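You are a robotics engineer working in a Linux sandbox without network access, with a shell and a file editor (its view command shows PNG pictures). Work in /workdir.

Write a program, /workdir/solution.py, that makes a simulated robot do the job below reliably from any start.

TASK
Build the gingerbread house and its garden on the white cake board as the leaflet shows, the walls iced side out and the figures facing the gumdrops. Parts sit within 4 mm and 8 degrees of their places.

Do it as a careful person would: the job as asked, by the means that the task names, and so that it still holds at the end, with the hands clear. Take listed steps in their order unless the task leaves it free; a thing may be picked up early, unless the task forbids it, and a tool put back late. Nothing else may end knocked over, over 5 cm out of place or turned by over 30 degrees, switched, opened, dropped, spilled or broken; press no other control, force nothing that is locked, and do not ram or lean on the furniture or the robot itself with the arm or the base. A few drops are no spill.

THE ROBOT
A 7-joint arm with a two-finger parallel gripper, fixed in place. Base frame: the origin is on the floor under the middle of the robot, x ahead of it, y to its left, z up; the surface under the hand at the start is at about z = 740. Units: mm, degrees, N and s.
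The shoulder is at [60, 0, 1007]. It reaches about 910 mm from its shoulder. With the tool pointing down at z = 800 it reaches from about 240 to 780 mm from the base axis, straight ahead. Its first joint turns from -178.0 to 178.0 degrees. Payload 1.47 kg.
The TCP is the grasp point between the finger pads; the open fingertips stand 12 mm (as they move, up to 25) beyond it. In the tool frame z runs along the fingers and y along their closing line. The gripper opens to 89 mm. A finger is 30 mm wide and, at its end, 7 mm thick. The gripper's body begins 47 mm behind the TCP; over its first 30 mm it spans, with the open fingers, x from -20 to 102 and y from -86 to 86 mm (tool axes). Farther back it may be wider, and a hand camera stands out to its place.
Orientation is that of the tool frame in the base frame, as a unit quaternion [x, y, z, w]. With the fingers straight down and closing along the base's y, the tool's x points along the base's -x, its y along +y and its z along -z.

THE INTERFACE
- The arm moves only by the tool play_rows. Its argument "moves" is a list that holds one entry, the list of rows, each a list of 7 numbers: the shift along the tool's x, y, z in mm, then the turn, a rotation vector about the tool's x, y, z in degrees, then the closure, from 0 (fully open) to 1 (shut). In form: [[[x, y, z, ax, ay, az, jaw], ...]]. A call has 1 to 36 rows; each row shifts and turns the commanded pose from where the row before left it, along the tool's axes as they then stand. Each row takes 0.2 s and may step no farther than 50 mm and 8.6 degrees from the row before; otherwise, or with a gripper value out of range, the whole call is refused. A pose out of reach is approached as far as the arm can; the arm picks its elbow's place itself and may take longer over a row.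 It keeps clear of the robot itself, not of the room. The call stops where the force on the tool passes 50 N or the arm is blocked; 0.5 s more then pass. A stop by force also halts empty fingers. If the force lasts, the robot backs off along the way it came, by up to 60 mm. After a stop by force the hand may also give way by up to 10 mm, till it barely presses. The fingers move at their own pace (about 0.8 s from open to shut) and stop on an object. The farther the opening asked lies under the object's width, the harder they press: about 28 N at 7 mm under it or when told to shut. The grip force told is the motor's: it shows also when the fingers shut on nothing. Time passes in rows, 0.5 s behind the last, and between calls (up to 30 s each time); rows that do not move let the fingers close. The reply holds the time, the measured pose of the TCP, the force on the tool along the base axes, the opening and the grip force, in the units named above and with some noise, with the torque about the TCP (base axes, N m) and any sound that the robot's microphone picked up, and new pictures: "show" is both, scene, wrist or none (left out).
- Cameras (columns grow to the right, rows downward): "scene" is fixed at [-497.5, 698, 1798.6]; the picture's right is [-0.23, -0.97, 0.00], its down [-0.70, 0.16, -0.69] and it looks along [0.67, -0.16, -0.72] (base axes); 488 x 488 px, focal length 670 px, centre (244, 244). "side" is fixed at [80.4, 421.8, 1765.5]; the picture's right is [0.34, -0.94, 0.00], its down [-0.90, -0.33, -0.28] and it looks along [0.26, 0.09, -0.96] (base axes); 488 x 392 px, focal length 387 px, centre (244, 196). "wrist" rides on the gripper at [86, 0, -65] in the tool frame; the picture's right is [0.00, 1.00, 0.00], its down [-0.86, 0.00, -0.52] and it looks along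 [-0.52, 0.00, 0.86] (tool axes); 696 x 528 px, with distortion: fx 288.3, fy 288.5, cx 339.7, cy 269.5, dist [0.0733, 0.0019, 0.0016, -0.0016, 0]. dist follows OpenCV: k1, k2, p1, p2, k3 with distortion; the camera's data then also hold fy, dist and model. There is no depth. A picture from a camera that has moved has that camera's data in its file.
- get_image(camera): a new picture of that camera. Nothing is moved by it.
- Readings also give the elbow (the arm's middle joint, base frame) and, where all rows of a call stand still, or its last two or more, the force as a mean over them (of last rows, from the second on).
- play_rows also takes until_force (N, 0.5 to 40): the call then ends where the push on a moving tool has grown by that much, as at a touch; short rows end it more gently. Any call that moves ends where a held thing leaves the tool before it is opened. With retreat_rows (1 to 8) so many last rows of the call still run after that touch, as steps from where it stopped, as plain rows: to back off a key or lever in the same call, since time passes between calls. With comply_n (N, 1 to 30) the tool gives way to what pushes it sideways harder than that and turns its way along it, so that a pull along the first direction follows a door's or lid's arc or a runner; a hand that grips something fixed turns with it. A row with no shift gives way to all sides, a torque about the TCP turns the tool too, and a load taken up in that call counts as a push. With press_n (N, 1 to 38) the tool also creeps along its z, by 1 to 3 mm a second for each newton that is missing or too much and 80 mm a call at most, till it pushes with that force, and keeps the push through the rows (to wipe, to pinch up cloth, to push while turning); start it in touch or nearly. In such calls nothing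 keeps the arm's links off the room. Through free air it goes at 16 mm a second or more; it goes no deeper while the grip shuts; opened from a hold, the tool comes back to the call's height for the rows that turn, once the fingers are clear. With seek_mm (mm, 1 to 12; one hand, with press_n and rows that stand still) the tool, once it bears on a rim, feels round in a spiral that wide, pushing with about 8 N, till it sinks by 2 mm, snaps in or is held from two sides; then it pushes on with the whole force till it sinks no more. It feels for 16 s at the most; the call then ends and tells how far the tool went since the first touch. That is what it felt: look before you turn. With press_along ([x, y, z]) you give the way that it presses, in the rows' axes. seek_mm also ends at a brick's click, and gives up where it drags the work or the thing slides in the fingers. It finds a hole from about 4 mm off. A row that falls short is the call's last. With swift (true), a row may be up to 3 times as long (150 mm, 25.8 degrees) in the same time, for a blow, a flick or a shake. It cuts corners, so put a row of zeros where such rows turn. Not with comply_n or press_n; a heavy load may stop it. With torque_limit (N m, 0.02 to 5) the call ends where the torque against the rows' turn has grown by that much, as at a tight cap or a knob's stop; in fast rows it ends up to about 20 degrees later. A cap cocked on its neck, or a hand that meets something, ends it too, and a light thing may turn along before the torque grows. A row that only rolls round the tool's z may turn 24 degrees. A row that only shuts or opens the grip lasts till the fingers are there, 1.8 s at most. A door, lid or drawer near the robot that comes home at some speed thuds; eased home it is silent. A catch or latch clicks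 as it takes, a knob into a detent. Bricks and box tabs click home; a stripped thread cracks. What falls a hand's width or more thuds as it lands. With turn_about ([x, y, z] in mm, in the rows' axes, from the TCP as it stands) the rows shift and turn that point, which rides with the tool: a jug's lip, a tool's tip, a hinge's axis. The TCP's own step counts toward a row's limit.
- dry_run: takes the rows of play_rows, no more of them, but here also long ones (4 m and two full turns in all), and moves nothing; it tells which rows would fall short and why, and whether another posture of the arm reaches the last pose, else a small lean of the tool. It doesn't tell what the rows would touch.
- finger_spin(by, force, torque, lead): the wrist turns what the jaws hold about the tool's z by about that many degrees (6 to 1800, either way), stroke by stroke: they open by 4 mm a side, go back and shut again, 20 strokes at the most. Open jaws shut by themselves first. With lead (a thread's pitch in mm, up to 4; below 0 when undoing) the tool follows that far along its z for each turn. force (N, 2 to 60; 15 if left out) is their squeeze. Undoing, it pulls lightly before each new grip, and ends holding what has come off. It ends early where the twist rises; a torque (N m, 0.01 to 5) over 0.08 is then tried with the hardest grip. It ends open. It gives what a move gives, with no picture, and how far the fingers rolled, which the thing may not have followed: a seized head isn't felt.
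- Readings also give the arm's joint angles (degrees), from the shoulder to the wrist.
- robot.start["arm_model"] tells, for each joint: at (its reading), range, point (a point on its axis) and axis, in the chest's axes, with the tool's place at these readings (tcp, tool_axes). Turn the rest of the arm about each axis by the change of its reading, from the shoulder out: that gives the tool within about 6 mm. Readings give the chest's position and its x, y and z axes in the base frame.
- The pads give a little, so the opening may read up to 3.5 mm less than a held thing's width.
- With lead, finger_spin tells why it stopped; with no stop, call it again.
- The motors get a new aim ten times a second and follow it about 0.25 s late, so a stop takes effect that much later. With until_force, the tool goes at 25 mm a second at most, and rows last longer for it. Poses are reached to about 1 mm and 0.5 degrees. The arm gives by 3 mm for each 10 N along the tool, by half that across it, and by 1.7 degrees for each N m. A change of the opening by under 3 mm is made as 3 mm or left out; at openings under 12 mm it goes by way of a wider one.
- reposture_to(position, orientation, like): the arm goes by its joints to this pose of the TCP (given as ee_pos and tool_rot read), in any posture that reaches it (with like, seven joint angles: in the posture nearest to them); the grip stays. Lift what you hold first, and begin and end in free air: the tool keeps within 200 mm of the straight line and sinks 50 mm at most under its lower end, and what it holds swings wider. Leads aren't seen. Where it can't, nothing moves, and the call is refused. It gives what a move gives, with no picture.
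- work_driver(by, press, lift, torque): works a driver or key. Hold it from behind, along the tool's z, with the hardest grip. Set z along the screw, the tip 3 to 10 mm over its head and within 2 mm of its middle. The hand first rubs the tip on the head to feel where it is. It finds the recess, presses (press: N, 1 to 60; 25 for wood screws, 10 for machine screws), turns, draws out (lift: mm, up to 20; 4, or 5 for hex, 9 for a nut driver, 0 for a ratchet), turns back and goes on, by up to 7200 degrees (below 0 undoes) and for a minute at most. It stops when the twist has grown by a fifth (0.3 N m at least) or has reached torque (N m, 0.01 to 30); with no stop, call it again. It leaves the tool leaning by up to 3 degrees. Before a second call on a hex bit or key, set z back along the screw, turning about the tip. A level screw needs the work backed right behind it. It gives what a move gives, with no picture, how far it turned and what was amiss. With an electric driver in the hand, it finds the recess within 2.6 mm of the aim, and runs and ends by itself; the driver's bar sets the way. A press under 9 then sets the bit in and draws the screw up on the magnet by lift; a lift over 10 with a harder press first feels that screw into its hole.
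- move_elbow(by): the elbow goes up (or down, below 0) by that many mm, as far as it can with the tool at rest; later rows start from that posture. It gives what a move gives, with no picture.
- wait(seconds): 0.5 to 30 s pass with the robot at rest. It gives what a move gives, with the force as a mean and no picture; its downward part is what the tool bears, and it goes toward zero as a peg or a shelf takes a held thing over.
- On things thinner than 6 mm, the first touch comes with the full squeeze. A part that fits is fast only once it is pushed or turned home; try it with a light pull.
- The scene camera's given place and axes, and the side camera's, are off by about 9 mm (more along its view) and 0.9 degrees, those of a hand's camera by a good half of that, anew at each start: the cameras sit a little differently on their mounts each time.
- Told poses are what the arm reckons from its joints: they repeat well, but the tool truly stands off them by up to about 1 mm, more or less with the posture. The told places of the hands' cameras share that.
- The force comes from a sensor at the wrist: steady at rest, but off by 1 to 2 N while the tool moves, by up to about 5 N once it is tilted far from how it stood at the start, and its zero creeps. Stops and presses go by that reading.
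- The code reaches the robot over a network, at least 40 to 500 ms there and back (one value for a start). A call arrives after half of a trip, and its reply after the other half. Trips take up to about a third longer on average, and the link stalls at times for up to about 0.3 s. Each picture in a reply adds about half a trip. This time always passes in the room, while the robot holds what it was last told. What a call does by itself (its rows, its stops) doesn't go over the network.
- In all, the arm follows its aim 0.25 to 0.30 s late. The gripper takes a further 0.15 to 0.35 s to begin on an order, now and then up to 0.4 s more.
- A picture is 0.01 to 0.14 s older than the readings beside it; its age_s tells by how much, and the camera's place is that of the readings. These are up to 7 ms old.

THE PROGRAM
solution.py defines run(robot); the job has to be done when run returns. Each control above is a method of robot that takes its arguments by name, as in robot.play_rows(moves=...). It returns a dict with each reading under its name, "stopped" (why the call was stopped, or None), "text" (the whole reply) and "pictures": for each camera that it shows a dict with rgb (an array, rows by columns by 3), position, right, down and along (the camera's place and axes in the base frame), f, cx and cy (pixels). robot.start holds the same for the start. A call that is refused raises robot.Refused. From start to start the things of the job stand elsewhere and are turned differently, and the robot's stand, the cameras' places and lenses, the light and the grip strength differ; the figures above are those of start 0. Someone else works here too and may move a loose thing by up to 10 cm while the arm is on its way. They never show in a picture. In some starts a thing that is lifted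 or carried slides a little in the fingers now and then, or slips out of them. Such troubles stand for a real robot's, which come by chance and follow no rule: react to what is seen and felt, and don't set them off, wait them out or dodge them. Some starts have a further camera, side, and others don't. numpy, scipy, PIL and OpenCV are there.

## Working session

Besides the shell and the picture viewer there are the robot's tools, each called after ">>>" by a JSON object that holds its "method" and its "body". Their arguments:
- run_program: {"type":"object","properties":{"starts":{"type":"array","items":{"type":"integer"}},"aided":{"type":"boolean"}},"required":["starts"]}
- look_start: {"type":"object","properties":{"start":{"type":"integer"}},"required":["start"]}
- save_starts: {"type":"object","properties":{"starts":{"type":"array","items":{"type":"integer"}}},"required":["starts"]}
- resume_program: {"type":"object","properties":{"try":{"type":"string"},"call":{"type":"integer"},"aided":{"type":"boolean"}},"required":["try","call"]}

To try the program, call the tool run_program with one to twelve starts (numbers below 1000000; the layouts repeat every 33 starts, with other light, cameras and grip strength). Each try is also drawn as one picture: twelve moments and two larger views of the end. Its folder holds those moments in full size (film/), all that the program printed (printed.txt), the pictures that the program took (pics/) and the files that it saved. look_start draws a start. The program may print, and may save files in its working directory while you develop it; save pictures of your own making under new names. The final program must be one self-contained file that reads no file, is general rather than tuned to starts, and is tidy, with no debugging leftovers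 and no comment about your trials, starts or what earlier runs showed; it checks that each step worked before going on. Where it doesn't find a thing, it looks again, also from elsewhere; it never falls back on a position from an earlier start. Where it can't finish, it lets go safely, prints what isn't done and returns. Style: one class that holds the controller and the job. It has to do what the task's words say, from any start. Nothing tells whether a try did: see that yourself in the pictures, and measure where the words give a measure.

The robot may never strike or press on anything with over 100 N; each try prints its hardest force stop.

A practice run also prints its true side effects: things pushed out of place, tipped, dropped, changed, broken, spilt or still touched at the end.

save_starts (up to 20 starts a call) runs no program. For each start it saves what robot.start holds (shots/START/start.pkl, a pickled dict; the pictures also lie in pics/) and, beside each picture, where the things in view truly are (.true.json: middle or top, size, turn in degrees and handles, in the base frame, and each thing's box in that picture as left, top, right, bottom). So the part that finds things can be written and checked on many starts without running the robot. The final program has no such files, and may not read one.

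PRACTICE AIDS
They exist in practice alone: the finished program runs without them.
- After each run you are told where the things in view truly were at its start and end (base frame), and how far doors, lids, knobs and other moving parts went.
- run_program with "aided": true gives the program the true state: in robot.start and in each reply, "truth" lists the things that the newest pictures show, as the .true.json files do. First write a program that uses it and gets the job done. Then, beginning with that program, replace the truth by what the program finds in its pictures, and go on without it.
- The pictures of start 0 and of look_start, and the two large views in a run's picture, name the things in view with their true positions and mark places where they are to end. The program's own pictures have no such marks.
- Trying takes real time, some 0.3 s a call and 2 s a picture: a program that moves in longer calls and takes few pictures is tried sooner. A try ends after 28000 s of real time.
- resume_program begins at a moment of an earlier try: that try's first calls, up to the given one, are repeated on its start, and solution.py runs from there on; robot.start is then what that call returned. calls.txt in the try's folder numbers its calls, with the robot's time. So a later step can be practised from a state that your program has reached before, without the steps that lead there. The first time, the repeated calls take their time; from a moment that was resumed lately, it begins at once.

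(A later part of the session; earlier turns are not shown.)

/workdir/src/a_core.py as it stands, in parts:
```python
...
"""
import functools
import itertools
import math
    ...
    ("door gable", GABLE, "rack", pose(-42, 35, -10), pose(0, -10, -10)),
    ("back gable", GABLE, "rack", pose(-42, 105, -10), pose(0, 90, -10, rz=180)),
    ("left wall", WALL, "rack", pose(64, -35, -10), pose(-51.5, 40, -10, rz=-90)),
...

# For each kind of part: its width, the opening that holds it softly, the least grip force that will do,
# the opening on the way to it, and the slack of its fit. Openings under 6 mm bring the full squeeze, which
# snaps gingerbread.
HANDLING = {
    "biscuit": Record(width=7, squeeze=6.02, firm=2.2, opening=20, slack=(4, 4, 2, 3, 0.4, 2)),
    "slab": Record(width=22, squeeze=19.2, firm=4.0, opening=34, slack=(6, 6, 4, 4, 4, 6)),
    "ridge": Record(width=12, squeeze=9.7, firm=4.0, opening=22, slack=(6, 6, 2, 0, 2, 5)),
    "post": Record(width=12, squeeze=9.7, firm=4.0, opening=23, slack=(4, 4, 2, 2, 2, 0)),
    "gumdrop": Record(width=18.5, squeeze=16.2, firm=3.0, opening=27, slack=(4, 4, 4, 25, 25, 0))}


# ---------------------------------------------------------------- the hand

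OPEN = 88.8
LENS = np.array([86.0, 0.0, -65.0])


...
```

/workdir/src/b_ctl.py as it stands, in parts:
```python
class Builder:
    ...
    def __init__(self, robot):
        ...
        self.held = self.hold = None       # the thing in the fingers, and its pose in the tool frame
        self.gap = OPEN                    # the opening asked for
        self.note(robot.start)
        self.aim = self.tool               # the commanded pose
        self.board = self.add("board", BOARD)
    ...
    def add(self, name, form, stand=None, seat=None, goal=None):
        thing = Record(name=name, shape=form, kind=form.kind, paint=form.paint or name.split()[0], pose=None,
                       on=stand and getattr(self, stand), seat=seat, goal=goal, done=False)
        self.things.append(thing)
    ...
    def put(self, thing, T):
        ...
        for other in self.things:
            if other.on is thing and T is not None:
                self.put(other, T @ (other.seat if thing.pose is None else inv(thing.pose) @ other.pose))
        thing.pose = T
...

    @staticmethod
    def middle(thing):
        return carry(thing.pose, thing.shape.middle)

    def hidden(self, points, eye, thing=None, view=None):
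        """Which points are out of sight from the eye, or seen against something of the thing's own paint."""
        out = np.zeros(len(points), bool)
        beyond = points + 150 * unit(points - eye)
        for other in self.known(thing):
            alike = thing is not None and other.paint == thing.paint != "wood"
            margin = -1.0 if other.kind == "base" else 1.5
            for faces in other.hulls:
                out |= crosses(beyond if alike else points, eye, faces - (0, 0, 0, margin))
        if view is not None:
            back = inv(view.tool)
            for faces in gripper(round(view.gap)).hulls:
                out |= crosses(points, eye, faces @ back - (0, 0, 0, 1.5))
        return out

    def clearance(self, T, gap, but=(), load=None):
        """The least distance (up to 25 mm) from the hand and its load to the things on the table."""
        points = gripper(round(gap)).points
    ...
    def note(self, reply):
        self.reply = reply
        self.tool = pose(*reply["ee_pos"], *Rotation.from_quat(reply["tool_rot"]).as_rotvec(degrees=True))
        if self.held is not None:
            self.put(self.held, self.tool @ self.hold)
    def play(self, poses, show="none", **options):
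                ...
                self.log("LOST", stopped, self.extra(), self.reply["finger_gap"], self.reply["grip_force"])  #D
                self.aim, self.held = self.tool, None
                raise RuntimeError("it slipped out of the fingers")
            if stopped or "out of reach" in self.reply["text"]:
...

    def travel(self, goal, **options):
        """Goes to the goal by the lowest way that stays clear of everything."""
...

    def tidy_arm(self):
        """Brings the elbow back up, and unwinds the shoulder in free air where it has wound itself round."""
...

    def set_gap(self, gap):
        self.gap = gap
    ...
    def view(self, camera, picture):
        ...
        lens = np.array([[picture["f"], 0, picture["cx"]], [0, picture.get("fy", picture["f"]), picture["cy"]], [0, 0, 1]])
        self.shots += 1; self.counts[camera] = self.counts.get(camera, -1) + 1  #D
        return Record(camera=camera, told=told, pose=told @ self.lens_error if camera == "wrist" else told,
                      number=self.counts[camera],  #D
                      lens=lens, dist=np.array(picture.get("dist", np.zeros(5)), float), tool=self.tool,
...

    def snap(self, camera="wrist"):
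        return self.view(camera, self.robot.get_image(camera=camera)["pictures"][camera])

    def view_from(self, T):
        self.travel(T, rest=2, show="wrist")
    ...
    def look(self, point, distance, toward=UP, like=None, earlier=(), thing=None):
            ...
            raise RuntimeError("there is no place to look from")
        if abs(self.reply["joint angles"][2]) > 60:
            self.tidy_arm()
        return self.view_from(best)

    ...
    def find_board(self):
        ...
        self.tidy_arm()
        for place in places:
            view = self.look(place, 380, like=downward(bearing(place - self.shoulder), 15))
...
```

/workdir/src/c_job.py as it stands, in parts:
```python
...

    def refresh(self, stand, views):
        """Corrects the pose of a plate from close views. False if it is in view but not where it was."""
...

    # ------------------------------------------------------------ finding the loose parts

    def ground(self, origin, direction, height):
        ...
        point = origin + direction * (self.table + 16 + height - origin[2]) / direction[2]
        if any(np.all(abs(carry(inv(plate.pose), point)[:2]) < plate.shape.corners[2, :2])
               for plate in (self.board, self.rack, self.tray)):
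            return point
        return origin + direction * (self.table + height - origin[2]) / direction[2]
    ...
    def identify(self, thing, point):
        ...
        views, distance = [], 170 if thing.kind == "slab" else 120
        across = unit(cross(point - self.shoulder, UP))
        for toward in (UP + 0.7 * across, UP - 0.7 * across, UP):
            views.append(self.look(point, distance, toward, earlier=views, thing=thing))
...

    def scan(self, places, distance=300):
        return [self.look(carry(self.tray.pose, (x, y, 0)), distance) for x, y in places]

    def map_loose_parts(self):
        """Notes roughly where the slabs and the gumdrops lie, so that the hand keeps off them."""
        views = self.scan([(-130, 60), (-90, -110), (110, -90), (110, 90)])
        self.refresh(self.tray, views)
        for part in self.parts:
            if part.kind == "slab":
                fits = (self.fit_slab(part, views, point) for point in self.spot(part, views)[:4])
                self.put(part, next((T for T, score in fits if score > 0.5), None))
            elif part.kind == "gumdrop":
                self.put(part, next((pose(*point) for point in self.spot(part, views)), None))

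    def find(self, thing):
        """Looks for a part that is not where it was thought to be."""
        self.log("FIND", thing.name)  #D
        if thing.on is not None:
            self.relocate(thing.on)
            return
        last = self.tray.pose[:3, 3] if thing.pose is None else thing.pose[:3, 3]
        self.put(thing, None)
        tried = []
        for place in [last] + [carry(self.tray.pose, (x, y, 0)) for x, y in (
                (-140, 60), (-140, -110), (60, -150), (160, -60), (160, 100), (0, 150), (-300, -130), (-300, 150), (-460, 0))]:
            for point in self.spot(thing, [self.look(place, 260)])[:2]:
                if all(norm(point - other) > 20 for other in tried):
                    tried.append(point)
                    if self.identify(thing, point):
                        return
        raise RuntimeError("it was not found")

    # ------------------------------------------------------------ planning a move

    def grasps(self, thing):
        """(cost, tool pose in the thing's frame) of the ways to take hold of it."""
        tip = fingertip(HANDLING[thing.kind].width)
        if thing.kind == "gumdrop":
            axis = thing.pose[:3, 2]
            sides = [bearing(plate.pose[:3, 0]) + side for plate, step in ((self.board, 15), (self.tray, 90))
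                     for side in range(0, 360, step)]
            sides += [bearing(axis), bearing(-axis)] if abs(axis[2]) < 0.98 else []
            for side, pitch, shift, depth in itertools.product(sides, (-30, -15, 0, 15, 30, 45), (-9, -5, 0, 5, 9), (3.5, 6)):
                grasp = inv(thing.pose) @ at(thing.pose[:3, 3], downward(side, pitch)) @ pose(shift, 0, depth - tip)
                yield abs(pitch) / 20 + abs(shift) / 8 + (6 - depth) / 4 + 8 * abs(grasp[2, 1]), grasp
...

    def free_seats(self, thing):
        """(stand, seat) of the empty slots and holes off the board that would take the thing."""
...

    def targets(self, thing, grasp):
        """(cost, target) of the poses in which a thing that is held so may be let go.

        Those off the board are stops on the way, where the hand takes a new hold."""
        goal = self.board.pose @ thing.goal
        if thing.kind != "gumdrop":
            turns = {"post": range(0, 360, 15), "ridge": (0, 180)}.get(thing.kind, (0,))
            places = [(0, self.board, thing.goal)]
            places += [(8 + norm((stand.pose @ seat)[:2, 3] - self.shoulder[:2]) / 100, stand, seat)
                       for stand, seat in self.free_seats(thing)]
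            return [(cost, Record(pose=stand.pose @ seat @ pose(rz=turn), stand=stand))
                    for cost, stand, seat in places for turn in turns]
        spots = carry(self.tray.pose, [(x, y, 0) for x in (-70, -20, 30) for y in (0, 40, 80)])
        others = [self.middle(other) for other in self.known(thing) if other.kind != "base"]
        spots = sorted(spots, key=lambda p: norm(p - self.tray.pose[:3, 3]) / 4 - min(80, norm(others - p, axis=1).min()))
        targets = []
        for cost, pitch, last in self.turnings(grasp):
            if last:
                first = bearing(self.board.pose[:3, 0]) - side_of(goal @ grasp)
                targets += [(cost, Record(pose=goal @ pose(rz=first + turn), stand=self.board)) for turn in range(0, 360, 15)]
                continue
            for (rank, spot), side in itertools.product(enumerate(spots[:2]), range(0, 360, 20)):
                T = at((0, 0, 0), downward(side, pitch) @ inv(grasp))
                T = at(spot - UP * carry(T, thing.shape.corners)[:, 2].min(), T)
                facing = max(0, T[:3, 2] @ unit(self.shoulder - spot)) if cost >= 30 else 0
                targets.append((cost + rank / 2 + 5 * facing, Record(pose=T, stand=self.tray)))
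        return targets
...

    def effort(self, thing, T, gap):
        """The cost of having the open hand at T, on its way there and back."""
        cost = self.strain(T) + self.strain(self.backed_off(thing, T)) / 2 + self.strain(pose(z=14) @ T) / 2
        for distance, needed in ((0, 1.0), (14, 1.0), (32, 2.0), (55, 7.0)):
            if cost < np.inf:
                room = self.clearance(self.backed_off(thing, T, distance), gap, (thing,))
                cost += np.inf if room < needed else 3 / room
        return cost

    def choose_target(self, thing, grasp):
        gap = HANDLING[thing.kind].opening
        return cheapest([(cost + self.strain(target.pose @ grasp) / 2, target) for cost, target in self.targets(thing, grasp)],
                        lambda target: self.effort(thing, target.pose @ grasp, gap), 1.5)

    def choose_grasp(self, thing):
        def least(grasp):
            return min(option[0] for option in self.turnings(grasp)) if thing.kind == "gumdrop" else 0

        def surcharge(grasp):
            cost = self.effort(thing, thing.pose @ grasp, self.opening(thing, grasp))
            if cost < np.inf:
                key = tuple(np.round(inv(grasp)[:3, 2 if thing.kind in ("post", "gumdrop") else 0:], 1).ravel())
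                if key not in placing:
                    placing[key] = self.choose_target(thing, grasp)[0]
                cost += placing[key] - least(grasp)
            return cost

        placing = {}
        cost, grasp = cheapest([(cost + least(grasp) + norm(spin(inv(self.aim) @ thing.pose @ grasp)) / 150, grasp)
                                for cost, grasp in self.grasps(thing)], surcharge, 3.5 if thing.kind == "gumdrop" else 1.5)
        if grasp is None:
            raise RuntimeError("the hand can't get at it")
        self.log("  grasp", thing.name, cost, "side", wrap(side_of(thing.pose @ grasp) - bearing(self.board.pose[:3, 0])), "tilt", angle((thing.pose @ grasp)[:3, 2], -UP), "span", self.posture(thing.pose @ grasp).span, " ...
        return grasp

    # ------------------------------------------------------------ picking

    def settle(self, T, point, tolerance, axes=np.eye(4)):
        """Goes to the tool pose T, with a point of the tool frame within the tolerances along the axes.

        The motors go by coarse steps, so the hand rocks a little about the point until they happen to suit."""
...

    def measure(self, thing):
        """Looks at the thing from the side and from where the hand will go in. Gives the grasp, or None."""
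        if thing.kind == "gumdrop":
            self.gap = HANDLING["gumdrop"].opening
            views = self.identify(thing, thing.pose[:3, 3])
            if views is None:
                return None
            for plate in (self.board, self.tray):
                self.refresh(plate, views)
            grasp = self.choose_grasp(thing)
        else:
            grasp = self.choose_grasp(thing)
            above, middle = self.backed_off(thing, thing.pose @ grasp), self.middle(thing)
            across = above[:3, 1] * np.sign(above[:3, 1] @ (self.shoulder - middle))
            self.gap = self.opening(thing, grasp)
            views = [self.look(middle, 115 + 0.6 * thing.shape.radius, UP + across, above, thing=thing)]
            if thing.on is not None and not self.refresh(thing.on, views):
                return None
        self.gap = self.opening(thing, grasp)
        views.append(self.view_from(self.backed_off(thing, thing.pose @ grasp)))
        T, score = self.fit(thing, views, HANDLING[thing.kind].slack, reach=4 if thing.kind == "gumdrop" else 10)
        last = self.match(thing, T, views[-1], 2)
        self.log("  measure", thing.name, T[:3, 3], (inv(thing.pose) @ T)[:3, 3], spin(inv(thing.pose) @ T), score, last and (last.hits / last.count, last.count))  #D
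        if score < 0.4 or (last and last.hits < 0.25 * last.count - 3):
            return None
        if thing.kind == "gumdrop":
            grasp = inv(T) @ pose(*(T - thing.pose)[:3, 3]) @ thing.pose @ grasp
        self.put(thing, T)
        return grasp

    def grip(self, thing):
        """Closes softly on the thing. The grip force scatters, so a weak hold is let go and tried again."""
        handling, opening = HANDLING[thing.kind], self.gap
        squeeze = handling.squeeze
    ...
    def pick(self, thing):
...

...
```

```bash
cd /workdir && cat runs/020_start*/printed.txt | grep cpu; cp -r src src_020; python - <<'E'
def sub(f,a,b):
    s=open(f).read(); assert s.count(a)==1,(f,a,s.count(a)); open(f,'w').write(s.replace(a,b))
A,B,C='src/a_core.py','src/b_ctl.py','src/c_job.py'
s=open(A).read()
i,j=s.index('# For each kind of part'),s.index('# ---------------------------------------------------------------- the hand')
s=s[:i]+'''# For each kind of part: its width, the opening that holds it softly, the least grip force that will do,
# the opening on the way to it, the slack of its fit, and the least score of a fit that shows it is there.
# Openings under 6 mm bring the full squeeze, which snaps gingerbread.
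HANDLING = {
    "biscuit": Record(width=7, squeeze=6.02, firm=2.2, opening=20, slack=(4, 4, 2, 3, 0.4, 2), sure=0.38),
    "slab": Record(width=22, squeeze=19.2, firm=4.0, opening=34, slack=(6, 6, 4, 4, 4, 6), sure=0.38),
    "ridge": Record(width=12, squeeze=9.7, firm=4.0, opening=22, slack=(6, 6, 2, 0, 2, 5), sure=0.3),
    "post": Record(width=12, squeeze=9.7, firm=4.0, opening=23, slack=(4, 4, 2, 2, 2, 0), sure=0.16),
    "gumdrop": Record(width=18.5, squeeze=16.2, firm=3.0, opening=27, slack=(4, 4, 4, 25, 25, 0), sure=0.38)}

# The hand's pitch and its shift off a gumdrop: a pitched finger takes it with its lower corner.
GUMDROP_HOLDS = [*((0, shift) for shift in (0, -4, 4, -7, 7, -10, 10)), (-30, -10), (-30, -6), (-15, -10), (-15, -5),
                 (15, 5), (15, 10), (30, 6), (30, 10), (45, 8), (45, 11), (60, 10)]


'''+s[j:]
open(A,'w').write(s)

# ---- controller
s=open(B).read()
i,j=s.index('    def travel(self'),s.index('    def set_gap')
body=s[i:s.index('    def tidy_arm')].replace('def travel(self, goal, **options):','def route(self, goal, **options):')
s=s[:i]+body+'''    def overhead(self):
        """A pose high above the hand's present place."""
        return self.within_reach(at((*self.aim[:2, 3], max(self.aim[2, 3], self.floor + 45, self.table + 300)), self.aim))

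    def travel(self, goal, **options):
        """Takes the route to the goal. Rows wind the shoulder round by and by, so it is first unwound where needed."""
        joints, far = self.reply["joint angles"], norm((goal - self.aim)[:3, 3]) > 120
        if abs(joints[0]) > 160 or abs(joints[2]) > (80 if not far else 65 if joints[1] > -10 else 35):
            above = self.overhead()
            if abs(joints[0]) < 170:
                self.route(above)
            self.log("unwind", self.reply["joint angles"])  #D
            joints = self.reply["joint angles"]
            like = [bearing(self.posture(above).wrist - self.shoulder), 0, 0, joints[3], 0, 70, -self.twist(above)]
            self.note(self.robot.reposture_to(position=above[:3, 3].tolist(), like=[float(joint) for joint in like],
                                              orientation=Rotation.from_matrix(above[:3, :3]).as_quat().tolist()))
            self.log("unwound", self.reply["joint angles"], self.extra())  #D
            self.aim = self.tool
        self.route(goal, **options)

'''+s[j:]
s=s.replace('''        if abs(self.reply["joint angles"][2]) > 60:
            self.tidy_arm()
''','').replace('''        self.tidy_arm()
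        for place in places:''','''        for place in places:''')
s=s.replace('''        self.shots += 1; self.counts[camera] = self.counts.get(camera, -1) + 1  #D
''','').replace('number=self.counts[camera],  #D','number=self.shots - 1 if camera == "wrist" else 0,  #D')
s=s.replace('''        self.reply = reply
''','''        self.reply = reply
        self.shots += "wrist" in (reply.get("pictures") or {})  #D
''').replace('''    def snap(self, camera="wrist"):
        return self.view(camera, self.robot.get_image(camera=camera)["pictures"][camera])

''','')
s=s.replace("on=stand and getattr(self, stand), seat=seat, goal=goal, done=False)","on=stand and getattr(self, stand), seat=seat, goal=goal, done=False, misses=0)")
s=s.replace('''        self.gap = OPEN                    # the opening asked for
''','''        self.gap = OPEN                    # the opening asked for
        self.tray_pulls = 0
''')
s=s.replace('''                self.aim, self.held = self.tool, None
''','''                self.aim, self.held = self.tool, None
''')
open(B,'w').write(s)
E
sed -n '/def find_board/,/def find_stands/p' src/b_ctl.py
```

```text
cpu 20 calls 161 shots 68
cpu 162 calls 291 shots 111
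cpu 22 calls 366 shots 69
cpu 23 calls 191 shots 81
    def find_board(self):
        """Finds the board in the fixed cameras' pictures, else by panning the hand camera over the table."""
        ahead = pose(*(self.shoulder[:2] + (380, 0)), self.table + 16)
        guesses = [self.search(self.board, [self.view(camera, picture)], ahead, 620, range(0, 360, 3), 5)
                   for camera, picture in self.robot.start["pictures"].items()]
        self.log("guesses", [(T[:2, 3], round(bearing(T[:3, 0])), round(s, 2)) for T, s in guesses])  #D
        places = [T[:3, 3] for T, _ in sorted(guesses, key=lambda guess: -guess[1])]
        places += [carry(pose(rz=turn), ahead[:3, 3]) for turn in (0, 45, -45, 90, -90)]
        twist = self.twist(self.aim)
        above = (*self.aim[:2, 3], max(self.aim[2, 3], self.floor + 45))
        self.move(self.within_reach(at(above, pose(rz=np.clip(twist, -90, 90) - twist) @ self.aim)))
        for place in places:
            view = self.look(place, 380, like=downward(bearing(place - self.shoulder), 15))
            T, score = self.search(self.board, [view], pose(*place), 250, range(0, 360, 3), 4, (9, 9, 9, 1, 1, 5))
            self.log("board", T[:3, 3], bearing(T[:3, 0]), score)  #D
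            if score > 0.55:
                self.put(self.board, T)
                return view
        raise RuntimeError("the board was not found")

    def find_stands(self, views):
```

```bash
cd /workdir && python - <<'E'
C='src/c_job.py'
s=open(C).read()
def part(a,b,new):
    global s
    i=s.index(a); j=s.index(b,i) if b else len(s)
    s=s[:i]+new+s[j:]
def sub(a,b):
    global s
    assert s.count(a)==1,(a,s.count(a)); s=s.replace(a,b)

part('    def refresh(','    # ------------------------------------------------------------ finding the loose','''    def refresh(self, stand, views, limit=9.0):
        """Corrects the pose of a plate by up to `limit` from close views. False if it is not where it was."""
        T, score = self.fit(stand, views, (1.5, 1.5, 0.8, 0.05, 0.05, 0.4), level(stand.pose), reach=8)
        self.log("  refresh", stand.name, (inv(stand.pose) @ T)[:3, 3], spin(inv(stand.pose) @ T), score)  #D
        there = score > 0.5 and norm((T - stand.pose)[:3, 3]) < limit
        if there:
            self.put(stand, level(T))
        return there

    def refit(self, thing, views, slack, start):
        """Fits a part that should be near this pose; a biscuit may also lean in its slot."""
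        fits = [self.fit(thing, views, slack, start, 4 if thing.kind == "gumdrop" else 10)]
        if thing.kind == "biscuit" and fits[0][1] < 0.7:
            fits += [self.fit(thing, views, slack, start @ pose(rx=lean), 10) for lean in (-6, 6)]
        return max(fits, key=lambda result: result[1])

    @staticmethod
    def beside(plate, point):
        """How far the point lies outside the plate's rim."""
        return max(abs(carry(inv(plate.pose), point)[:2]) - plate.shape.corners[2, :2])

''')
sub('''        if any(np.all(abs(carry(inv(plate.pose), point)[:2]) < plate.shape.corners[2, :2])
               for plate in (self.board, self.rack, self.tray)):
''','''        if any(self.beside(plate, point) < 0 for plate in (self.board, self.rack, self.tray)):
''')
sub('''        across = unit(cross(point - self.shoulder, UP))
''','''        across = downward(bearing(point - self.shoulder) + np.clip(self.twist(self.aim), -75, 75))[:3, 1]
        across *= np.sign(across @ (self.aim[:3, 3] - point))
''')
part('    def scan(','    # ------------------------------------------------------------ planning','''    def map_loose_parts(self):
        """Notes roughly where the slabs and the gumdrops lie, so that the hand keeps off them."""
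        views = [self.look(carry(self.tray.pose, (x, y, 0)), 300) for x, y in ((-130, 60), (-90, -110), (110, -90), (110, 90))]
        self.refresh(self.tray, views)
        loose = [part for part in self.parts if part.kind in ("slab", "gumdrop") and not part.done]
        for part in loose:
            self.put(part, None)
        for part in loose:
            if part.kind == "slab":
                fits = (self.fit_slab(part, views, point) for point in self.spot(part, views)[:4])
                self.put(part, next((T for T, score in fits if score > 0.5), None))
            else:
                self.put(part, next((pose(*point) for point in self.spot(part, views)), None))

    def find(self, thing):
        """Looks for a part that is not where it was thought to be."""
        self.log("FIND", thing.name)  #D
        if thing.kind not in ("slab", "gumdrop"):
            if thing.on is None:
                seats = [(self.board, thing.goal)] + self.free_seats(thing)
                thing.on, seat = min(seats, key=lambda pair: norm((pair[0].pose @ pair[1] - thing.pose)[:2, 3]))
                self.put(thing, thing.on.pose @ seat)
            self.relocate(thing.on)
            return
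        last = self.tray.pose[:3, 3] if thing.pose is None else self.ground(thing.pose[:3, 3], -UP, 0)
        self.put(thing, None)
        tried = []
        for place in [last] + [carry(self.tray.pose, (x, y, 0)) for x, y in (
                (-140, 60), (-140, -110), (60, -150), (160, -60), (160, 100), (0, 150), (-300, -130), (-300, 150), (-460, 0))]:
            for point in self.spot(thing, [self.look(place, 260)])[:2]:
                if all(norm(point - other) > 20 for other in tried):
                    tried.append(point)
                    if self.identify(thing, point):
                        return
        raise RuntimeError("it was not found")

''')
sub('''            for side, pitch, shift, depth in itertools.product(sides, (-30, -15, 0, 15, 30, 45), (-9, -5, 0, 5, 9), (3.5, 6)):
''','''            for side, (pitch, shift), depth in itertools.product(sides, GUMDROP_HOLDS, (3.5, 6)):
''')
part('''    @staticmethod
    def turnings''','    def free_seats','''    @staticmethod
    def turnings(grasp):
        """The ways to set down a gumdrop that is held so: cost, the hand's pitch, and the height of its middle.

        The first way puts it into its dimple. The others put it on the tray, where it falls on its base if it is
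        nearly upright, and on its side otherwise."""
        across, lean = abs(grasp[2, 1]), np.degrees(np.arctan2(grasp[2, 0], -grasp[2, 2]))
        pitches = np.array([lean, lean, -30, -20, -10, 0, 20, 35, 45, 60])
        down = np.outer(np.cos(np.radians(pitches)), grasp[:3, 2]) - np.outer(np.sin(np.radians(pitches)), grasp[:3, 0])
        tilts = np.degrees(np.arccos(np.clip(-down[:, 2], -1, 1)))
        resting = np.append(6.5, (down[1:] @ GUMDROP.corners.T).max(1))
        heights = np.maximum(resting, 1.4 + (down @ carry(grasp, [(x, 0, 25) for x in (-16, 16)]).T).max(1))
        costs = np.where(tilts < 27, 15 + tilts / 5, np.where(abs(tilts - 92) < 32, 30 + abs(tilts - 90) / 10, 45))
        costs[0] = 0
        if across > 0.3:
            costs = np.append(np.inf, np.full(9, 36 if across > 0.95 else 44))
        drops = heights - resting
        allowed = (abs(pitches - 15) < 48) & (drops < [2.5] + [6] * 9)
        return np.where(allowed, costs + drops / 2 + abs(pitches) / 30, np.inf), pitches, heights

''')
part('    def targets(','''    @staticmethod
    def backed_off''','''    def targets(self, thing, grasp):
        """(cost, target) of the poses in which a thing that is held so may be let go.

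        Those off the board are stops on the way, where the hand takes a new hold."""
        if thing.kind != "gumdrop":
            turns = {"post": range(0, 360, 15), "ridge": (0, 180)}.get(thing.kind, (0,))
            places = [(30 * (thing.misses > 1), self.board, thing.goal)]
            places += [(8 + norm((stand.pose @ seat)[:2, 3] - self.shoulder[:2]) / 100, stand, seat)
                       for stand, seat in self.free_seats(thing)]
            return [(cost, Record(pose=stand.pose @ seat @ pose(rz=turn), stand=stand))
                    for cost, stand, seat in places for turn in turns]
        spots = carry(self.tray.pose, [(x, y, 0) for x in (-60, -10, 40) for y in (-15, 25, 65)])
        others = [self.middle(other) for other in self.known(thing) if other.kind != "base"]
        spots = sorted(spots, key=lambda p: self.strain(at(p, downward(bearing(p), 0, 30))) * 8
                       + norm(p - self.tray.pose[:3, 3]) / 4 - min(80, norm(others - p, axis=1).min()))
        dimple = [carry(self.board.pose, (*thing.goal[:2, 3], 0))]
        targets = []
        for way, (cost, pitch, height) in enumerate(zip(*self.turnings(grasp))):
            places = [] if cost == np.inf else spots[:2] if way else dimple
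            for (rank, spot), side in itertools.product(enumerate(places), range(0, 360, 15)):
                T = at(spot + height * UP, downward(bearing(self.board.pose[:3, 0]) + side, pitch) @ inv(grasp))
                awkward = 4 * abs(T[:3, 2] @ unit(spot - self.shoulder)) if cost >= 30 else 0
                targets.append((cost + rank / 2 + awkward, Record(pose=T, stand=self.tray if way else self.board)))
        return targets

''')
part('    def effort(','    # ------------------------------------------------------------ picking','''    def effort(self, thing, T, gap):
        """The cost of having the open hand at T, on its way there and back."""
        cost = self.strain(T)
        for distance, needed in ((0, 1.0), (14, 1.0), (32, 2.0), (55, 7.0)):
            if cost < np.inf:
                room = self.clearance(self.backed_off(thing, T, distance), gap, (thing,))
                cost += np.inf if room < needed else 3 / room
        if cost < np.inf:
            cost += self.strain(self.backed_off(thing, T)) / 2 + self.strain(pose(z=14) @ T) / 2
        return cost

    def choose_target(self, thing, grasp):
        gap = self.opening(thing, grasp)
        return cheapest([(cost + norm(spin(inv(self.aim) @ target.pose @ grasp)) / 300 * (thing is self.held), target)
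                         for cost, target in self.targets(thing, grasp)],
                        lambda target: self.effort(thing, target.pose @ grasp, gap), 1.5)

    def choose_grasp(self, thing):
        """The best way to take the thing, counting the work of putting it down; None if the hand can't get at it."""
        def surcharge(grasp):
            cost = self.effort(thing, thing.pose @ grasp, self.opening(thing, grasp))
            if cost == np.inf or thing.kind == "gumdrop":
                return cost
            key = tuple(np.round(inv(grasp)[:3, 2 if thing.kind == "post" else 0:], 1).ravel())
            if key not in placing:
                placing[key] = self.choose_target(thing, grasp)[0]
            return cost + placing[key]

        placing = {}
        options = [(cost + norm(spin(inv(self.aim) @ thing.pose @ grasp)) / 150
                    + (self.turnings(grasp)[0].min() if thing.kind == "gumdrop" else 0), grasp)
                   for cost, grasp in self.grasps(thing)]
        cost, grasp = cheapest(options, surcharge, 1.5)
        if grasp is not None: self.log("  grasp", thing.name, cost, "side", wrap(side_of(thing.pose @ grasp) - bearing(self.board.pose[:3, 0])), "tilt", angle((thing.pose @ grasp)[:3, 2], -UP), "span", self.posture(thing.pose @ grasp).span, "room", self.clearance(thing.pose @ grasp, self.opening(thing, grasp), (thing,)), inv(grasp)[:3, 3], self.turnings(grasp)[0].min() if thing.kind == "gumdrop" else "")  #D
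        return grasp

    def make_room(self, thing):
        """Where a gumdrop is stuck beside the tray, draws the tray a little away from it by one of its blocks."""
        if thing.kind != "gumdrop" or self.tray_pulls == 2 or not 0 < self.beside(self.tray, thing.pose[:3, 3]) < 45:
            raise RuntimeError("the hand can't get at it")
        holds = [self.tray.pose @ pose(x, -71, 2.5) @ downward(side) @ pose(z=-fingertip(10))
                 for x in (0, -80) for side in (90, 270)]
        _, T = cheapest([(0, T) for T in holds], lambda T: self.effort(self.tray, T, 26))
        if T is None:
            raise RuntimeError("the hand can't get at it")
        x, y = carry(inv(self.tray.pose), thing.pose[:3, 3])[:2] / self.tray.shape.corners[2, :2]
        pull = pose(*(-20 * (self.tray.pose[:3, 0] * np.sign(x) if abs(x) > abs(y) else self.tray.pose[:3, 1] * np.sign(y))))
        self.log("  PULL", pull[:3, 3])  #D
        self.gap = 26
        self.travel(self.backed_off(self.tray, T))
        self.tray_pulls += 1
        if self.move(T, step=4, until_force=2.5):
            self.set_gap(6.5)
            self.move(pull @ T, step=2.5, until_force=15)
            self.log("  pulled", (self.tool - T)[:3, 3], self.reply["grip_force"], self.reply["wrist_force"])  #D
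            self.put(self.tray, pose(*(self.tool - T)[:2, 3]) @ self.tray.pose)
            self.set_gap(26)
        self.move(self.backed_off(self.tray, self.aim), step=15)
        self.map_loose_parts()

''')
part('    def measure(','    def grip(','''    def measure(self, thing):
        """Looks at the thing from the side and from where the hand will go in. Gives the grasp, or None."""
        if thing.kind == "gumdrop":
            self.gap = HANDLING["gumdrop"].opening
            views = self.identify(thing, thing.pose[:3, 3])
            if views is None:
                return self.find(thing)
            for plate in (self.board, self.tray):
                if self.beside(plate, thing.pose[:3, 3]) < 50 and not self.refresh(plate, views):
                    self.relocate(plate)
        grasp = self.choose_grasp(thing)
        if grasp is None:
            return self.make_room(thing)
        self.gap = self.opening(thing, grasp)
        if thing.kind != "gumdrop":
            above, middle = self.backed_off(thing, thing.pose @ grasp), self.middle(thing)
            across = above[:3, 1] * np.sign(above[:3, 1] @ (self.shoulder - middle))
            views = [self.look(middle, 115 + 0.6 * thing.shape.radius, UP + across, above, thing=thing)]
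            if thing.on is not None and not self.refresh(thing.on, views):
                self.relocate(thing.on)
                return None
        views.append(self.view_from(self.backed_off(thing, thing.pose @ grasp)))
        handling = HANDLING[thing.kind]
        T, score = self.refit(thing, views, handling.slack, thing.pose)
        last = self.match(thing, T, views[-1], 2)
        self.log("  measure", thing.name, T[:3, 3], (inv(thing.pose) @ T)[:3, 3], spin(inv(thing.pose) @ T), score, last and (last.hits / last.count, last.count))  #D
        if score < handling.sure or (last and last.hits < 0.6 * handling.sure * last.count - 3):
            return self.find(thing)
        if thing.kind == "gumdrop":
            grasp = inv(T) @ pose(*(T - thing.pose)[:3, 3]) @ thing.pose @ grasp
        self.put(thing, T)
        return grasp

''')
sub('''        self.tidy_arm()
        grasp = None if thing.pose is None else self.measure(thing)
        if grasp is None:
            self.find(thing)
            return
''','''        """Takes hold of the thing, if it is found where it should be."""
        if thing.pose is None or (thing.on is None and thing.kind not in ("slab", "gumdrop")):
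            self.find(thing)
        grasp = self.measure(thing)
        if grasp is None:
            return
''')
sub('''        thing.on, thing.done = None, False
        self.check_hold(self.snap(), False)  #D
        self.move(pose(z=14) @ self.aim, step=4, rest=0)
        self.log("  lifted", off[:3, 3], spin(off), self.reply["grip_force"], self.reply["wrist_force"])  #D
''','''
    def lift(self):
        self.held.on = None
        self.move(pose(z=14) @ self.aim, step=4, rest=0)
        self.log("  lifted", self.reply["grip_force"], self.reply["wrist_force"])  #D
''')
sub('def check_hold(self, view, apply=True):','def check_hold(self, view):')
sub('        if not apply: return True  #D\n','')
sub('''        odds = 1 / (1 + np.sum((shifts / 0.5) ** 2, axis=1)) ** 2
''','''        odds = 1 / (1 + np.sum((shifts / (0.5 + self.held.misses)) ** 2, axis=1)) ** 2
''')
sub("odds *= 1 - 0.85 * np.exp","odds *= 1 - 0.93 * np.exp")
sub("else (9, 0.8)\n            self.press_home","else (1.1, 0.8)\n            self.press_home")
sub('''    def lay(self, target, up):
        """Lowers the held thing along `up` until it rests."""''','''    def lay(self, target, up, tolerance):
        """Lowers the held thing along `up` until it rests, or the fingers do."""''')
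sub("(0.6, 0.6, 2), target)","(tolerance, tolerance, 2), target)")
sub("self.move(pose(*(-7 * up)) @ self.aim, step=0.8","self.move(pose(*(-(5.5 if self.held.kind == 'gumdrop' else 7) * up)) @ self.aim, step=0.8")
sub("if not self.refresh(stand, [view]):\n                self.relocate(stand)\n            elif steady:","if not self.refresh(stand, [view], 1.5):\n                self.relocate(stand)\n            elif steady:")
part('    def place(',None,'''    def deliver(self, thing):
        """Carries the held thing to its place, or to a stop on the way, and sets it down. Gives its pose and stand."""
        _, target = self.choose_target(thing, inv(self.hold))
        if target is None:
            raise RuntimeError("the hand can't get to its place")
        stand = target.stand
        seat = inv(stand.pose) @ target.pose @ pose(y=2 * (thing.kind == "slab"))
        up = (stand.pose @ seat)[:3, 2] if thing.kind == "slab" else UP
        self.log("  place", thing.name, stand.name, "side", wrap(side_of(target.pose @ inv(self.hold)) - bearing(self.board.pose[:3, 0])), "tilt", angle((target.pose @ inv(self.hold))[:3, 2], -UP), "room", self.clearance(target.pose @ inv(self.hold), 25), "lean", angle(target.pose[:3, 2], UP), target.pose[2, 3])  #D
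        if thing.shape is WALL and stand is self.board:
            # A wall passes down between the gables askew, where it has more room.
            entries = [pose(-3.3 * end, 3, 14) @ about((45 * end, 0, 0), pose(rz=-22 * end)) for end in (1, -1)]
            entry = entries[self.easiest(*(target.pose @ entry for entry in entries))]
            T = self.hover(stand, seat, pose(z=104) @ entry)
            if not self.bring(T @ entry, step=3.5, until_force=1.5):
                raise RuntimeError("it caught on the way down")
            self.play(self.path([T @ pose(z=14) @ inv(self.hold)], 4, 4))
        else:
            T = self.hover(stand, seat, pose(*(22 * up @ target.pose[:3, :3])))
        if thing.kind in ("biscuit", "post"):
            self.insert(T)
        else:
            self.lay(T, up, 0.6 if stand is self.board or thing.kind == "ridge" else 3)
        return T, stand

    def place(self, thing):
        """Puts the held thing down and checks it. A biscuit that leans in its own slot is only set straight."""
        if thing.on is self.board and thing.kind == "biscuit":
            T, stand = self.board.pose @ thing.goal, self.board
            self.press_home(T)
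        else:
            if thing.on is not None or self.clearance(self.aim, self.gap) < 12 or True:  #D
                pass  #D
            self.lift()
            T, stand = self.deliver(thing)
        self.held, thing.misses = None, 0
        self.put(thing, T)
        self.set_gap(self.opening(thing, inv(self.hold)))
        self.move(self.backed_off(thing, self.aim), step=12, rest=2, show="wrist" if stand is self.board else "none")
        thing.on = stand if stand is self.board or thing.kind != "gumdrop" else None
        if stand is self.board:
            self.put(thing, self.board.pose @ thing.goal)
            self.examine(thing, [self.latest()])

    # ------------------------------------------------------------ checking

    def verdict(self, thing, views):
        """Notes whether the views show the thing well within the allowance, and where it is."""
        goal, handling = self.board.pose @ thing.goal, HANDLING[thing.kind]
        T, score = self.refit(thing, views, np.sign(handling.slack) * (4, 4, 4, 6, 6, 6), goal)
        off = inv(goal) @ T
        shift, turn = norm(carry(off, thing.shape.middle) - thing.shape.middle), norm(spin(off))
        self.log("  CHECK", thing.name, off[:3, 3], spin(off), score)  #D
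        thing.done = score > handling.sure and shift < 3 and turn < 6.5
        self.put(thing, T if score > handling.sure else goal)

    def examine(self, thing, views):
        """Judges a part on the board by these views and a close one, and by another if it seems to be amiss."""
        middle = self.middle(thing)
        outward = middle - carry(self.board.pose, PEAK[:3, 3]) + unit(self.shoulder - middle)
        across = self.aim[:3, 1] * np.sign(self.aim[:3, 1] @ outward)
        for toward in (UP + across, UP + unit(outward * (1, 1, 0))):
            views = views + [self.look(middle, 115 + 0.6 * thing.shape.radius, toward, earlier=views, thing=thing)]
            self.refresh(self.board, views)
            self.verdict(thing, views)
            if thing.done:
                break

    def inspect(self):
        """Looks the board over from two sides, to see that the parts on it still sit in their places."""
        self.log("== inspect")  #D
        centre, (right, back) = carry(self.board.pose, (0, 10, 20)), self.board.pose[:3, :2].T
        views = []
        for side in (-1, 1):
            views.append(self.look(centre, 240, UP + 0.7 * side * right - 0.4 * back, earlier=views))
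        if not self.refresh(self.board, views):
            self.relocate(self.board)
        for part in self.parts:
            if part.done and sum(m.count for view in views if (m := self.match(part, part.pose, view, 2))) > 30:
                self.verdict(part, views)
                if not part.done:
                    self.examine(part, [])

    # ------------------------------------------------------------ the job

    def attempt(self, action, *arguments):
        """Does something that may fail. After a failure the hand draws up out of any tight spot."""
        try:
            action(*arguments)
            return True
        except (RuntimeError, self.robot.Refused) as error:
            self.trouble = str(error)
            self.log("ERROR", error, [l for l in traceback.format_exc().split("\\n") if ", in " in l][-3:])  #D
        with contextlib.suppress(RuntimeError, self.robot.Refused):
            if self.held is not None or self.clearance(self.aim, self.gap) < 20:
                self.move(self.within_reach(pose(z=40) @ self.aim), step=10)
        return False

    def survey(self):
        self.floor, self.gap = self.table + 275, 30
        for stand in (self.board, self.rack, self.tray, self.leaflet, *self.parts):
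            self.put(stand, None)
        views = self.find_stands([self.find_board()])
        self.floor = self.table + 60
        self.calibrate(views)
        self.map_loose_parts()

    def assemble(self, thing):
        """Brings a part to its place. That may take several holds, and each may need another try."""
        for attempt in range(8 if thing.kind == "gumdrop" else 6):
            self.log("==", thing.name, attempt)  #D
            if self.held is None:
                self.attempt(self.pick, thing)
            if self.held is not None and not self.attempt(self.place, thing):
                thing.misses += 1
            if thing.done:
                break

    def complete(self, stage):
        """Does the parts of a stage in their order, and again those that the inspection finds amiss."""
        for _ in range(3):
            for part in stage:
                if not part.done:
                    self.assemble(part)
                if not part.done and (part.kind != "gumdrop" or self.held is not None):
                    return False
            self.attempt(self.inspect)
            if all(part.done for part in stage):
                return True
        return False

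    def set_aside(self):
        """Sets the held thing down gently in the middle of the tray."""
        T = at((0, 0, 0), downward(bearing(self.tray.pose[:3, 3])))
        depth = -carry(T @ self.hold, self.held.shape.corners)[:, 2].min()
        self.travel(at(carry(self.tray.pose, (0, 20, depth + 70)), T))
        self.move(pose(z=-72) @ self.aim, step=3, until_force=1.5)
        self.held = None
        self.set_gap(self.gap + 20)

    def build(self):
        if any(self.attempt(self.survey) for _ in range(3)):
            all(self.complete(stage) for stage in (self.parts[:4], self.parts[4:6], self.parts[6:]))
        if self.held is not None:
            self.attempt(self.set_aside)
        self.attempt(self.route, self.overhead())
        left = [part.name for part in self.parts if not part.done]
        print(f"Not done: {', '.join(left)}. Last trouble: {self.trouble}." if left else "The house and its garden are built.")


def run(robot):
    try:  #D
        b = Builder(robot); return b.build()  #D
    finally:  #D
        b.dump()  #D
    Builder(robot).build()
''')
s=s.replace('''            if thing.on is not None or self.clearance(self.aim, self.gap) < 12 or True:  #D
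                pass  #D
''','')
open(C,'w').write(s)
s=open('src/a_core.py').read().replace('import functools\n','import contextlib\nimport functools\n'); open('src/a_core.py','w').write(s)
s=open('src/b_ctl.py').read().replace('        self.tray_pulls = 0\n','        self.tray_pulls = 0\n        self.trouble = "none"\n'); open('src/b_ctl.py','w').write(s)
E
python build.py c_job
```

```text
1523 lines
```

```bash
cd /workdir && python - <<'E'
def sub(f,a,b):
    s=open(f).read(); assert s.count(a)==1,(f,a,s.count(a)); open(f,'w').write(s.replace(a,b))
sub('src/b_ctl.py','''            if other.on is thing and T is not None:
''','''            if other.on is thing and T is not None and (thing.pose is None or other.pose is not None):
''')
E
cat > t24.py <<'E'
"""offline gumdrop planning"""
exec(open('rep.py').read())
out=[]; Builder.log=lambda s,*a: out.append(a)
rng=np.random.default_rng(int(sys.argv[1])); N=int(sys.argv[2])
def setup(i):
    st=pickle.load(open(f'shots/{i}/start.pkl','rb')); b=Builder(Record(start=st)); b.floor=740
    TT=dev.truth(i); g=lambda n:[t for t in TT if n in t['name']]
    P=lambda t,z: pose(*t['centre'][:2],z,rz=t['yaw'])
    b.put(b.board,P(g('board')[0],756)); b.put(b.rack,P(g('back gable')[0],756)@pose(42,-105))
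    s=g('long')[0]; yaw=s['yaw']-90; yaw+=180*(abs(wrap(yaw-g('board')[0]['yaw']))>90); b.put(b.tray,pose(*s['centre'][:2],756,rz=yaw)@pose(40,71))
    b.put(b.leaflet,b.board.pose@pose(175,170,-16))
    for p in b.parts[:15]: p.on=None; b.put(p,b.board.pose@p.goal)
    return b
def sample(b):
    while True:
        lean=rng.choice([0,90,90,90,160]); R=pose(rz=rng.uniform(0,360))@pose(ry=lean)
        mode=rng.integers(3)
        if mode==0: p=carry(b.tray.pose,(rng.uniform(-185,185),rng.uniform(-195,195),0))
        elif mode==1: p=carry(b.board.pose,(rng.uniform(135,175),rng.uniform(-110,110),0))
        else:
            q=np.array([rng.uniform(-125,125),rng.uniform(-135,135),0]); k=rng.integers(2); q[k]=rng.choice([-1,1])*((125,135)[k]+rng.uniform(9.5,15)); p=carry(b.tray.pose,q)
        ontop=b.beside(b.tray,p)<-6; p[2]=756 if ontop else 740
        T=at(p-UP*carry(R,GUMDROP.corners)[:,2].min(),R); c=carry(T,GUMDROP.corners)
        if all(((c@f[:,:3].T+f[:,3]).max(1)>-0.01).all() for t in b.known() for f in t.hulls): return T,lean
stat={}
for i in map(int,sys.argv[3:]) if len(sys.argv)>3 else range(33):
    for n in range(N):
        b=setup(i); k=rng.integers(5); p=b.parts[15+k]; T,lean=sample(b)
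        for q in b.parts[15:15+k]: b.put(q,b.board.pose@q.goal)
        b.put(p,T); line=[]; t0=time.time(); res='LOOP'; pulls=0
        for stage in range(7):
            b.aim=b.tool=at(p.pose[:3,3]+80*UP,downward(bearing(p.pose[:3,3])))
            G=b.choose_grasp(p)
            if G is None:
                if pulls==2 or not 0<b.beside(b.tray,p.pose[:3,3])<45: res='STUCK'; break
                x,y=carry(inv(b.tray.pose),p.pose[:3,3])[:2]/(125,135); pulls+=1
                b.put(b.tray,b.tray.pose@pose(*(-20*np.sign((x,y))*((1,0) if abs(x)>abs(y) else (0,1))))); line.append('PULL'); continue
            a=out[-1]; b.held=p; b.aim=p.pose@G; c,t=b.choose_target(p,G); b.held=None
            if t is None: res='NOTARGET'; break
            tilt=angle(t.pose[:3,2],UP)
            line.append(f"(c{a[2]:.0f} p{a[6]:.0f} r{a[10]:.1f} > c{c:.0f} p{angle((t.pose@G)[:3,2],-UP):.0f} t{tilt:.0f} drop{carry(t.pose,GUMDROP.corners)[:,2].min()-756:.1f})")
            if t.stand is b.board: res='ok'; break
            R=pose(rz=bearing(t.pose[:3,2]))@pose(ry=0 if tilt<35 else 90 if tilt<130 else 160)
            b.put(p,at((*t.pose[:2,3],756-carry(R,GUMDROP.corners)[:,2].min()),R))
        key=(int(lean),res,len(line)); stat[key]=stat.get(key,0)+1
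        if res!='ok' or len(line)>(1 if lean==0 else 3) or time.time()-t0>5 or N==1: print(i,res,lean,carry(inv(b.board.pose),T[:3,3]).round(),'r',round(norm(T[:2,3]-(60,0))),round(time.time()-t0,1),' '.join(line))
print(sorted(stat.items()))
E
timeout 550 python t24.py 0 1
```

```text
0 ok 160 [ 209. -166.   -4.] r 411 1.0 (c43 p30 r1.2 > c37 p20 t113 drop3.7) (c27 p60 r2.6 > c21 p10 t20 drop0.0) (c2 p0 r3.7 > c3 p0 t0 drop-2.1)
1 ok 90 [140.  38.  -6.] r 485 1.2 (c48 p0 r3.8 > c38 p0 t90 drop0.0) (c27 p60 r2.6 > c21 p10 t20 drop0.0) (c2 p0 r3.7 > c3 p0 t0 drop-2.1)
2 ok 90 [436. 178.  -6.] r 700 1.0 (c35 p15 r2.3 > c33 p0 t75 drop0.0) (c28 p60 r2.6 > c21 p10 t20 drop0.0) (c2 p0 r3.7 > c3 p0 t0 drop-2.1)
3 ok 90 [151.  86.  -6.] r 634 1.3 (c49 p0 r2.9 > c45 p0 t90 drop0.0) (c28 p45 r3.6 > c24 p20 t25 drop1.8) (c2 p0 r3.7 > c3 p0 t0 drop-2.1)
4 ok 0 [162. 110.  -6.] r 684 1.4 PULL (c3 p0 r3.7 > c3 p0 t0 drop-2.1)
5 ok 160 [ 159. -132.   -4.] r 362 1.9 (c50 p0 r4.0 > c47 p0 t160 drop0.0) (c39 p0 r6.0 > c37 p45 t119 drop0.0) (c28 p45 r3.6 > c24 p20 t25 drop1.8) (c2 p0 r3.7 > c3 p0 t0 drop-2.1)
6 ok 90 [173.  -9.  10.] r 417 0.7 (c29 p45 r3.6 > c24 p20 t25 drop1.8) (c2 p0 r3.7 > c4 p0 t0 drop-2.1)
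7 ok 160 [165. 143.  -4.] r 656 1.1 (c39 p0 r6.0 > c37 p45 t120 drop0.0) (c28 p45 r3.6 > c24 p20 t25 drop1.8) (c2 p0 r3.7 > c3 p0 t0 drop-2.1)
8 ok 90 [380. 157.  -6.] r 722 1.0 (c50 p30 r2.8 > c37 p0 t93 drop0.0) (c27 p60 r2.6 > c21 p10 t20 drop0.0) (c2 p0 r3.7 > c3 p0 t0 drop-2.1)
9 ok 90 [151. -26.  -6.] r 498 1.1 (c38 p30 r1.5 > c32 p30 t90 drop0.0) (c27 p60 r2.6 > c21 p10 t20 drop0.0) (c2 p0 r3.7 > c3 p0 t0 drop-2.1)
10 ok 160 [153.  95.  -4.] r 667 2.3 (c54 p30 r1.5 > c47 p0 t161 drop0.0) (c39 p0 r6.0 > c37 p60 t104 drop0.3) (c28 p45 r3.6 > c24 p20 t25 drop1.8) (c2 p0 r3.7 > c3 p0 t0 drop-2.1)
11 ok 90 [ 332. -204.   -6.] r 407 0.7 (c29 p60 r2.6 > c21 p10 t20 drop0.0) (c2 p0 r3.7 > c3 p0 t0 drop-2.1)
12 ok 160 [ 320. -135.   -4.] r 525 1.7 (c49 p0 r5.4 > c45 p0 t160 drop0.0) (c39 p0 r6.0 > c37 p60 t105 drop0.3) (c28 p45 r3.6 > c24 p20 t25 drop1.8) (c2 p0 r3.7 > c3 p0 t0 drop-2.1)
13 ok 90 [212.  13.  10.] r 518 0.6 (c29 p30 r1.6 > c26 p35 t25 drop4.7) (c2 p0 r3.7 > c3 p0 t0 drop-2.1)
14 ok 90 [210. -63.  10.] r 446 0.9 (c34 p0 r2.3 > c31 p0 t90 drop0.0) (c28 p60 r2.6 > c21 p10 t20 drop0.0) (c2 p0 r3.7 > c3 p0 t0 drop-2.1)
15 ok 90 [428. -55.  -6.] r 526 1.3 (c53 p0 r3.8 > c45 p0 t90 drop0.0) (c28 p60 r2.6 > c21 p10 t20 drop0.0) (c2 p0 r3.7 > c3 p0 t0 drop-2.1)
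16 ok 160 [ 415. -159.   -4.] r 540 2.0 (c49 p0 r5.8 > c46 p0 t160 drop0.0) (c38 p0 r6.0 > c38 p45 t119 drop0.0) (c28 p45 r3.6 > c24 p20 t25 drop1.8) (c2 p0 r3.7 > c3 p0 t0 drop-2.1)
17 ok 160 [ 414. -113.   -4.] r 567 1.2 (c39 p0 r5.0 > c38 p45 t120 drop0.0) (c28 p45 r3.6 > c24 p20 t25 drop1.8) (c2 p0 r3.7 > c3 p0 t0 drop-2.1)
18 ok 90 [ 153. -139.   -6.] r 430 0.8 (c37 p0 r1.6 > c31 p0 t90 drop0.0) (c27 p60 r2.6 > c21 p10 t20 drop0.0) (c2 p0 r3.7 > c3 p0 t0 drop-2.1)
19 ok 160 [427.  -3.  -4.] r 472 1.1 (c37 p0 r4.6 > c39 p45 t117 drop0.0) (c29 p45 r3.6 > c24 p20 t25 drop1.8) (c2 p0 r3.7 > c4 p0 t0 drop-2.1)
20 ok 90 [176.  71.  -6.] r 548 1.6 (c52 p0 r2.7 > c46 p0 t90 drop0.0) (c28 p60 r2.6 > c21 p10 t20 drop0.0) (c2 p0 r3.7 > c3 p0 t0 drop-2.1)
21 ok 0 [234. 128.  -6.] r 599 0.7 (c6 p15 r3.7 > c7 p15 t0 drop-3.0)
22 ok 90 [288. 130.  -6.] r 616 1.8 (c56 p15 r2.6 > c45 p0 t96 drop0.0) (c29 p45 r3.6 > c24 p20 t25 drop1.8) (c2 p0 r3.7 > c3 p0 t0 drop-2.1)
23 ok 90 [470.  20.  -6.] r 621 0.9 (c32 p0 r3.7 > c32 p0 t90 drop0.0) (c28 p60 r2.6 > c21 p10 t20 drop0.0) (c2 p0 r3.7 > c3 p0 t0 drop-2.1)
24 ok 90 [143.  17.  -6.] r 574 1.9 (c55 p0 r4.0 > c46 p0 t90 drop0.0) (c27 p60 r2.6 > c21 p10 t20 drop0.0) (c2 p0 r3.7 > c3 p0 t0 drop-2.1)
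25 ok 90 [154.  91.  -6.] r 622 2.2 PULL (c29 p45 r3.6 > c24 p20 t25 drop1.8) (c2 p0 r3.7 > c3 p0 t0 drop-2.1)
26 ok 90 [ 133. -187.   -6.] r 323 0.6 (c29 p30 r1.6 > c26 p35 t25 drop4.7) (c2 p0 r3.7 > c3 p0 t0 drop-2.1)
27 ok 90 [ 434. -102.   -6.] r 656 1.1 (c47 p0 r3.7 > c37 p0 t90 drop0.0) (c27 p60 r2.6 > c21 p10 t20 drop0.0) (c2 p0 r3.7 > c3 p0 t0 drop-2.1)
28 ok 90 [152. -90.  -6.] r 435 1.3 (c52 p0 r1.5 > c45 p0 t90 drop0.0) (c27 p60 r2.6 > c21 p10 t20 drop0.0) (c2 p0 r3.7 > c3 p0 t0 drop-2.1)
29 ok 90 [ 373. -170.   -6.] r 460 0.9 (c35 p0 r2.8 > c32 p0 t90 drop0.0) (c28 p60 r2.6 > c21 p10 t20 drop0.0) (c2 p0 r3.7 > c3 p0 t0 drop-2.1)
30 ok 90 [430. -86.  -6.] r 552 0.9 (c32 p0 r2.6 > c31 p0 t90 drop0.0) (c28 p45 r3.6 > c24 p20 t25 drop1.8) (c2 p0 r3.7 > c3 p0 t0 drop-2.1)
31 ok 0 [414. 210.  -6.] r 711 0.7 (c12 p60 r2.6 > c10 p60 t0 drop-1.1)
32 ok 160 [481. -10.  -4.] r 720 1.0 (c38 p30 r3.9 > c35 p10 t120 drop0.0) (c28 p45 r3.6 > c24 p20 t25 drop1.8) (c2 p0 r3.7 > c3 p0 t0 drop-2.1)
[((0, 'ok', 1), 2), ((0, 'ok', 2), 1), ((90, 'ok', 2), 4), ((90, 'ok', 3), 17), ((160, 'ok', 3), 5), ((160, 'ok', 4), 4)]
```

```bash
cd /workdir && python - <<'E'
s=open('src/z_debug.py').read()
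s=s.replace('''def _extra(self):''','''    if a[0] == "==" and self.held is None: self.kept.append(dict(time=self.reply["time"], what=a[1:], aim=self.aim.tolist(), gap=self.gap, lens=self.lens_error.tolist(), gains=self.gains["wrist"].tolist(), table=self.table, pulls=self.tray_pulls, shoulder=self.shoulder.tolist(), things=[(None if t.pose is None else t.pose.tolist(), t.on and t.on.name, t.done) for t in self.things]))  #D
def _extra(self):''')
open('src/z_debug.py','w').write(s)
E
python build.py c_job
```

```text
1524 lines
```

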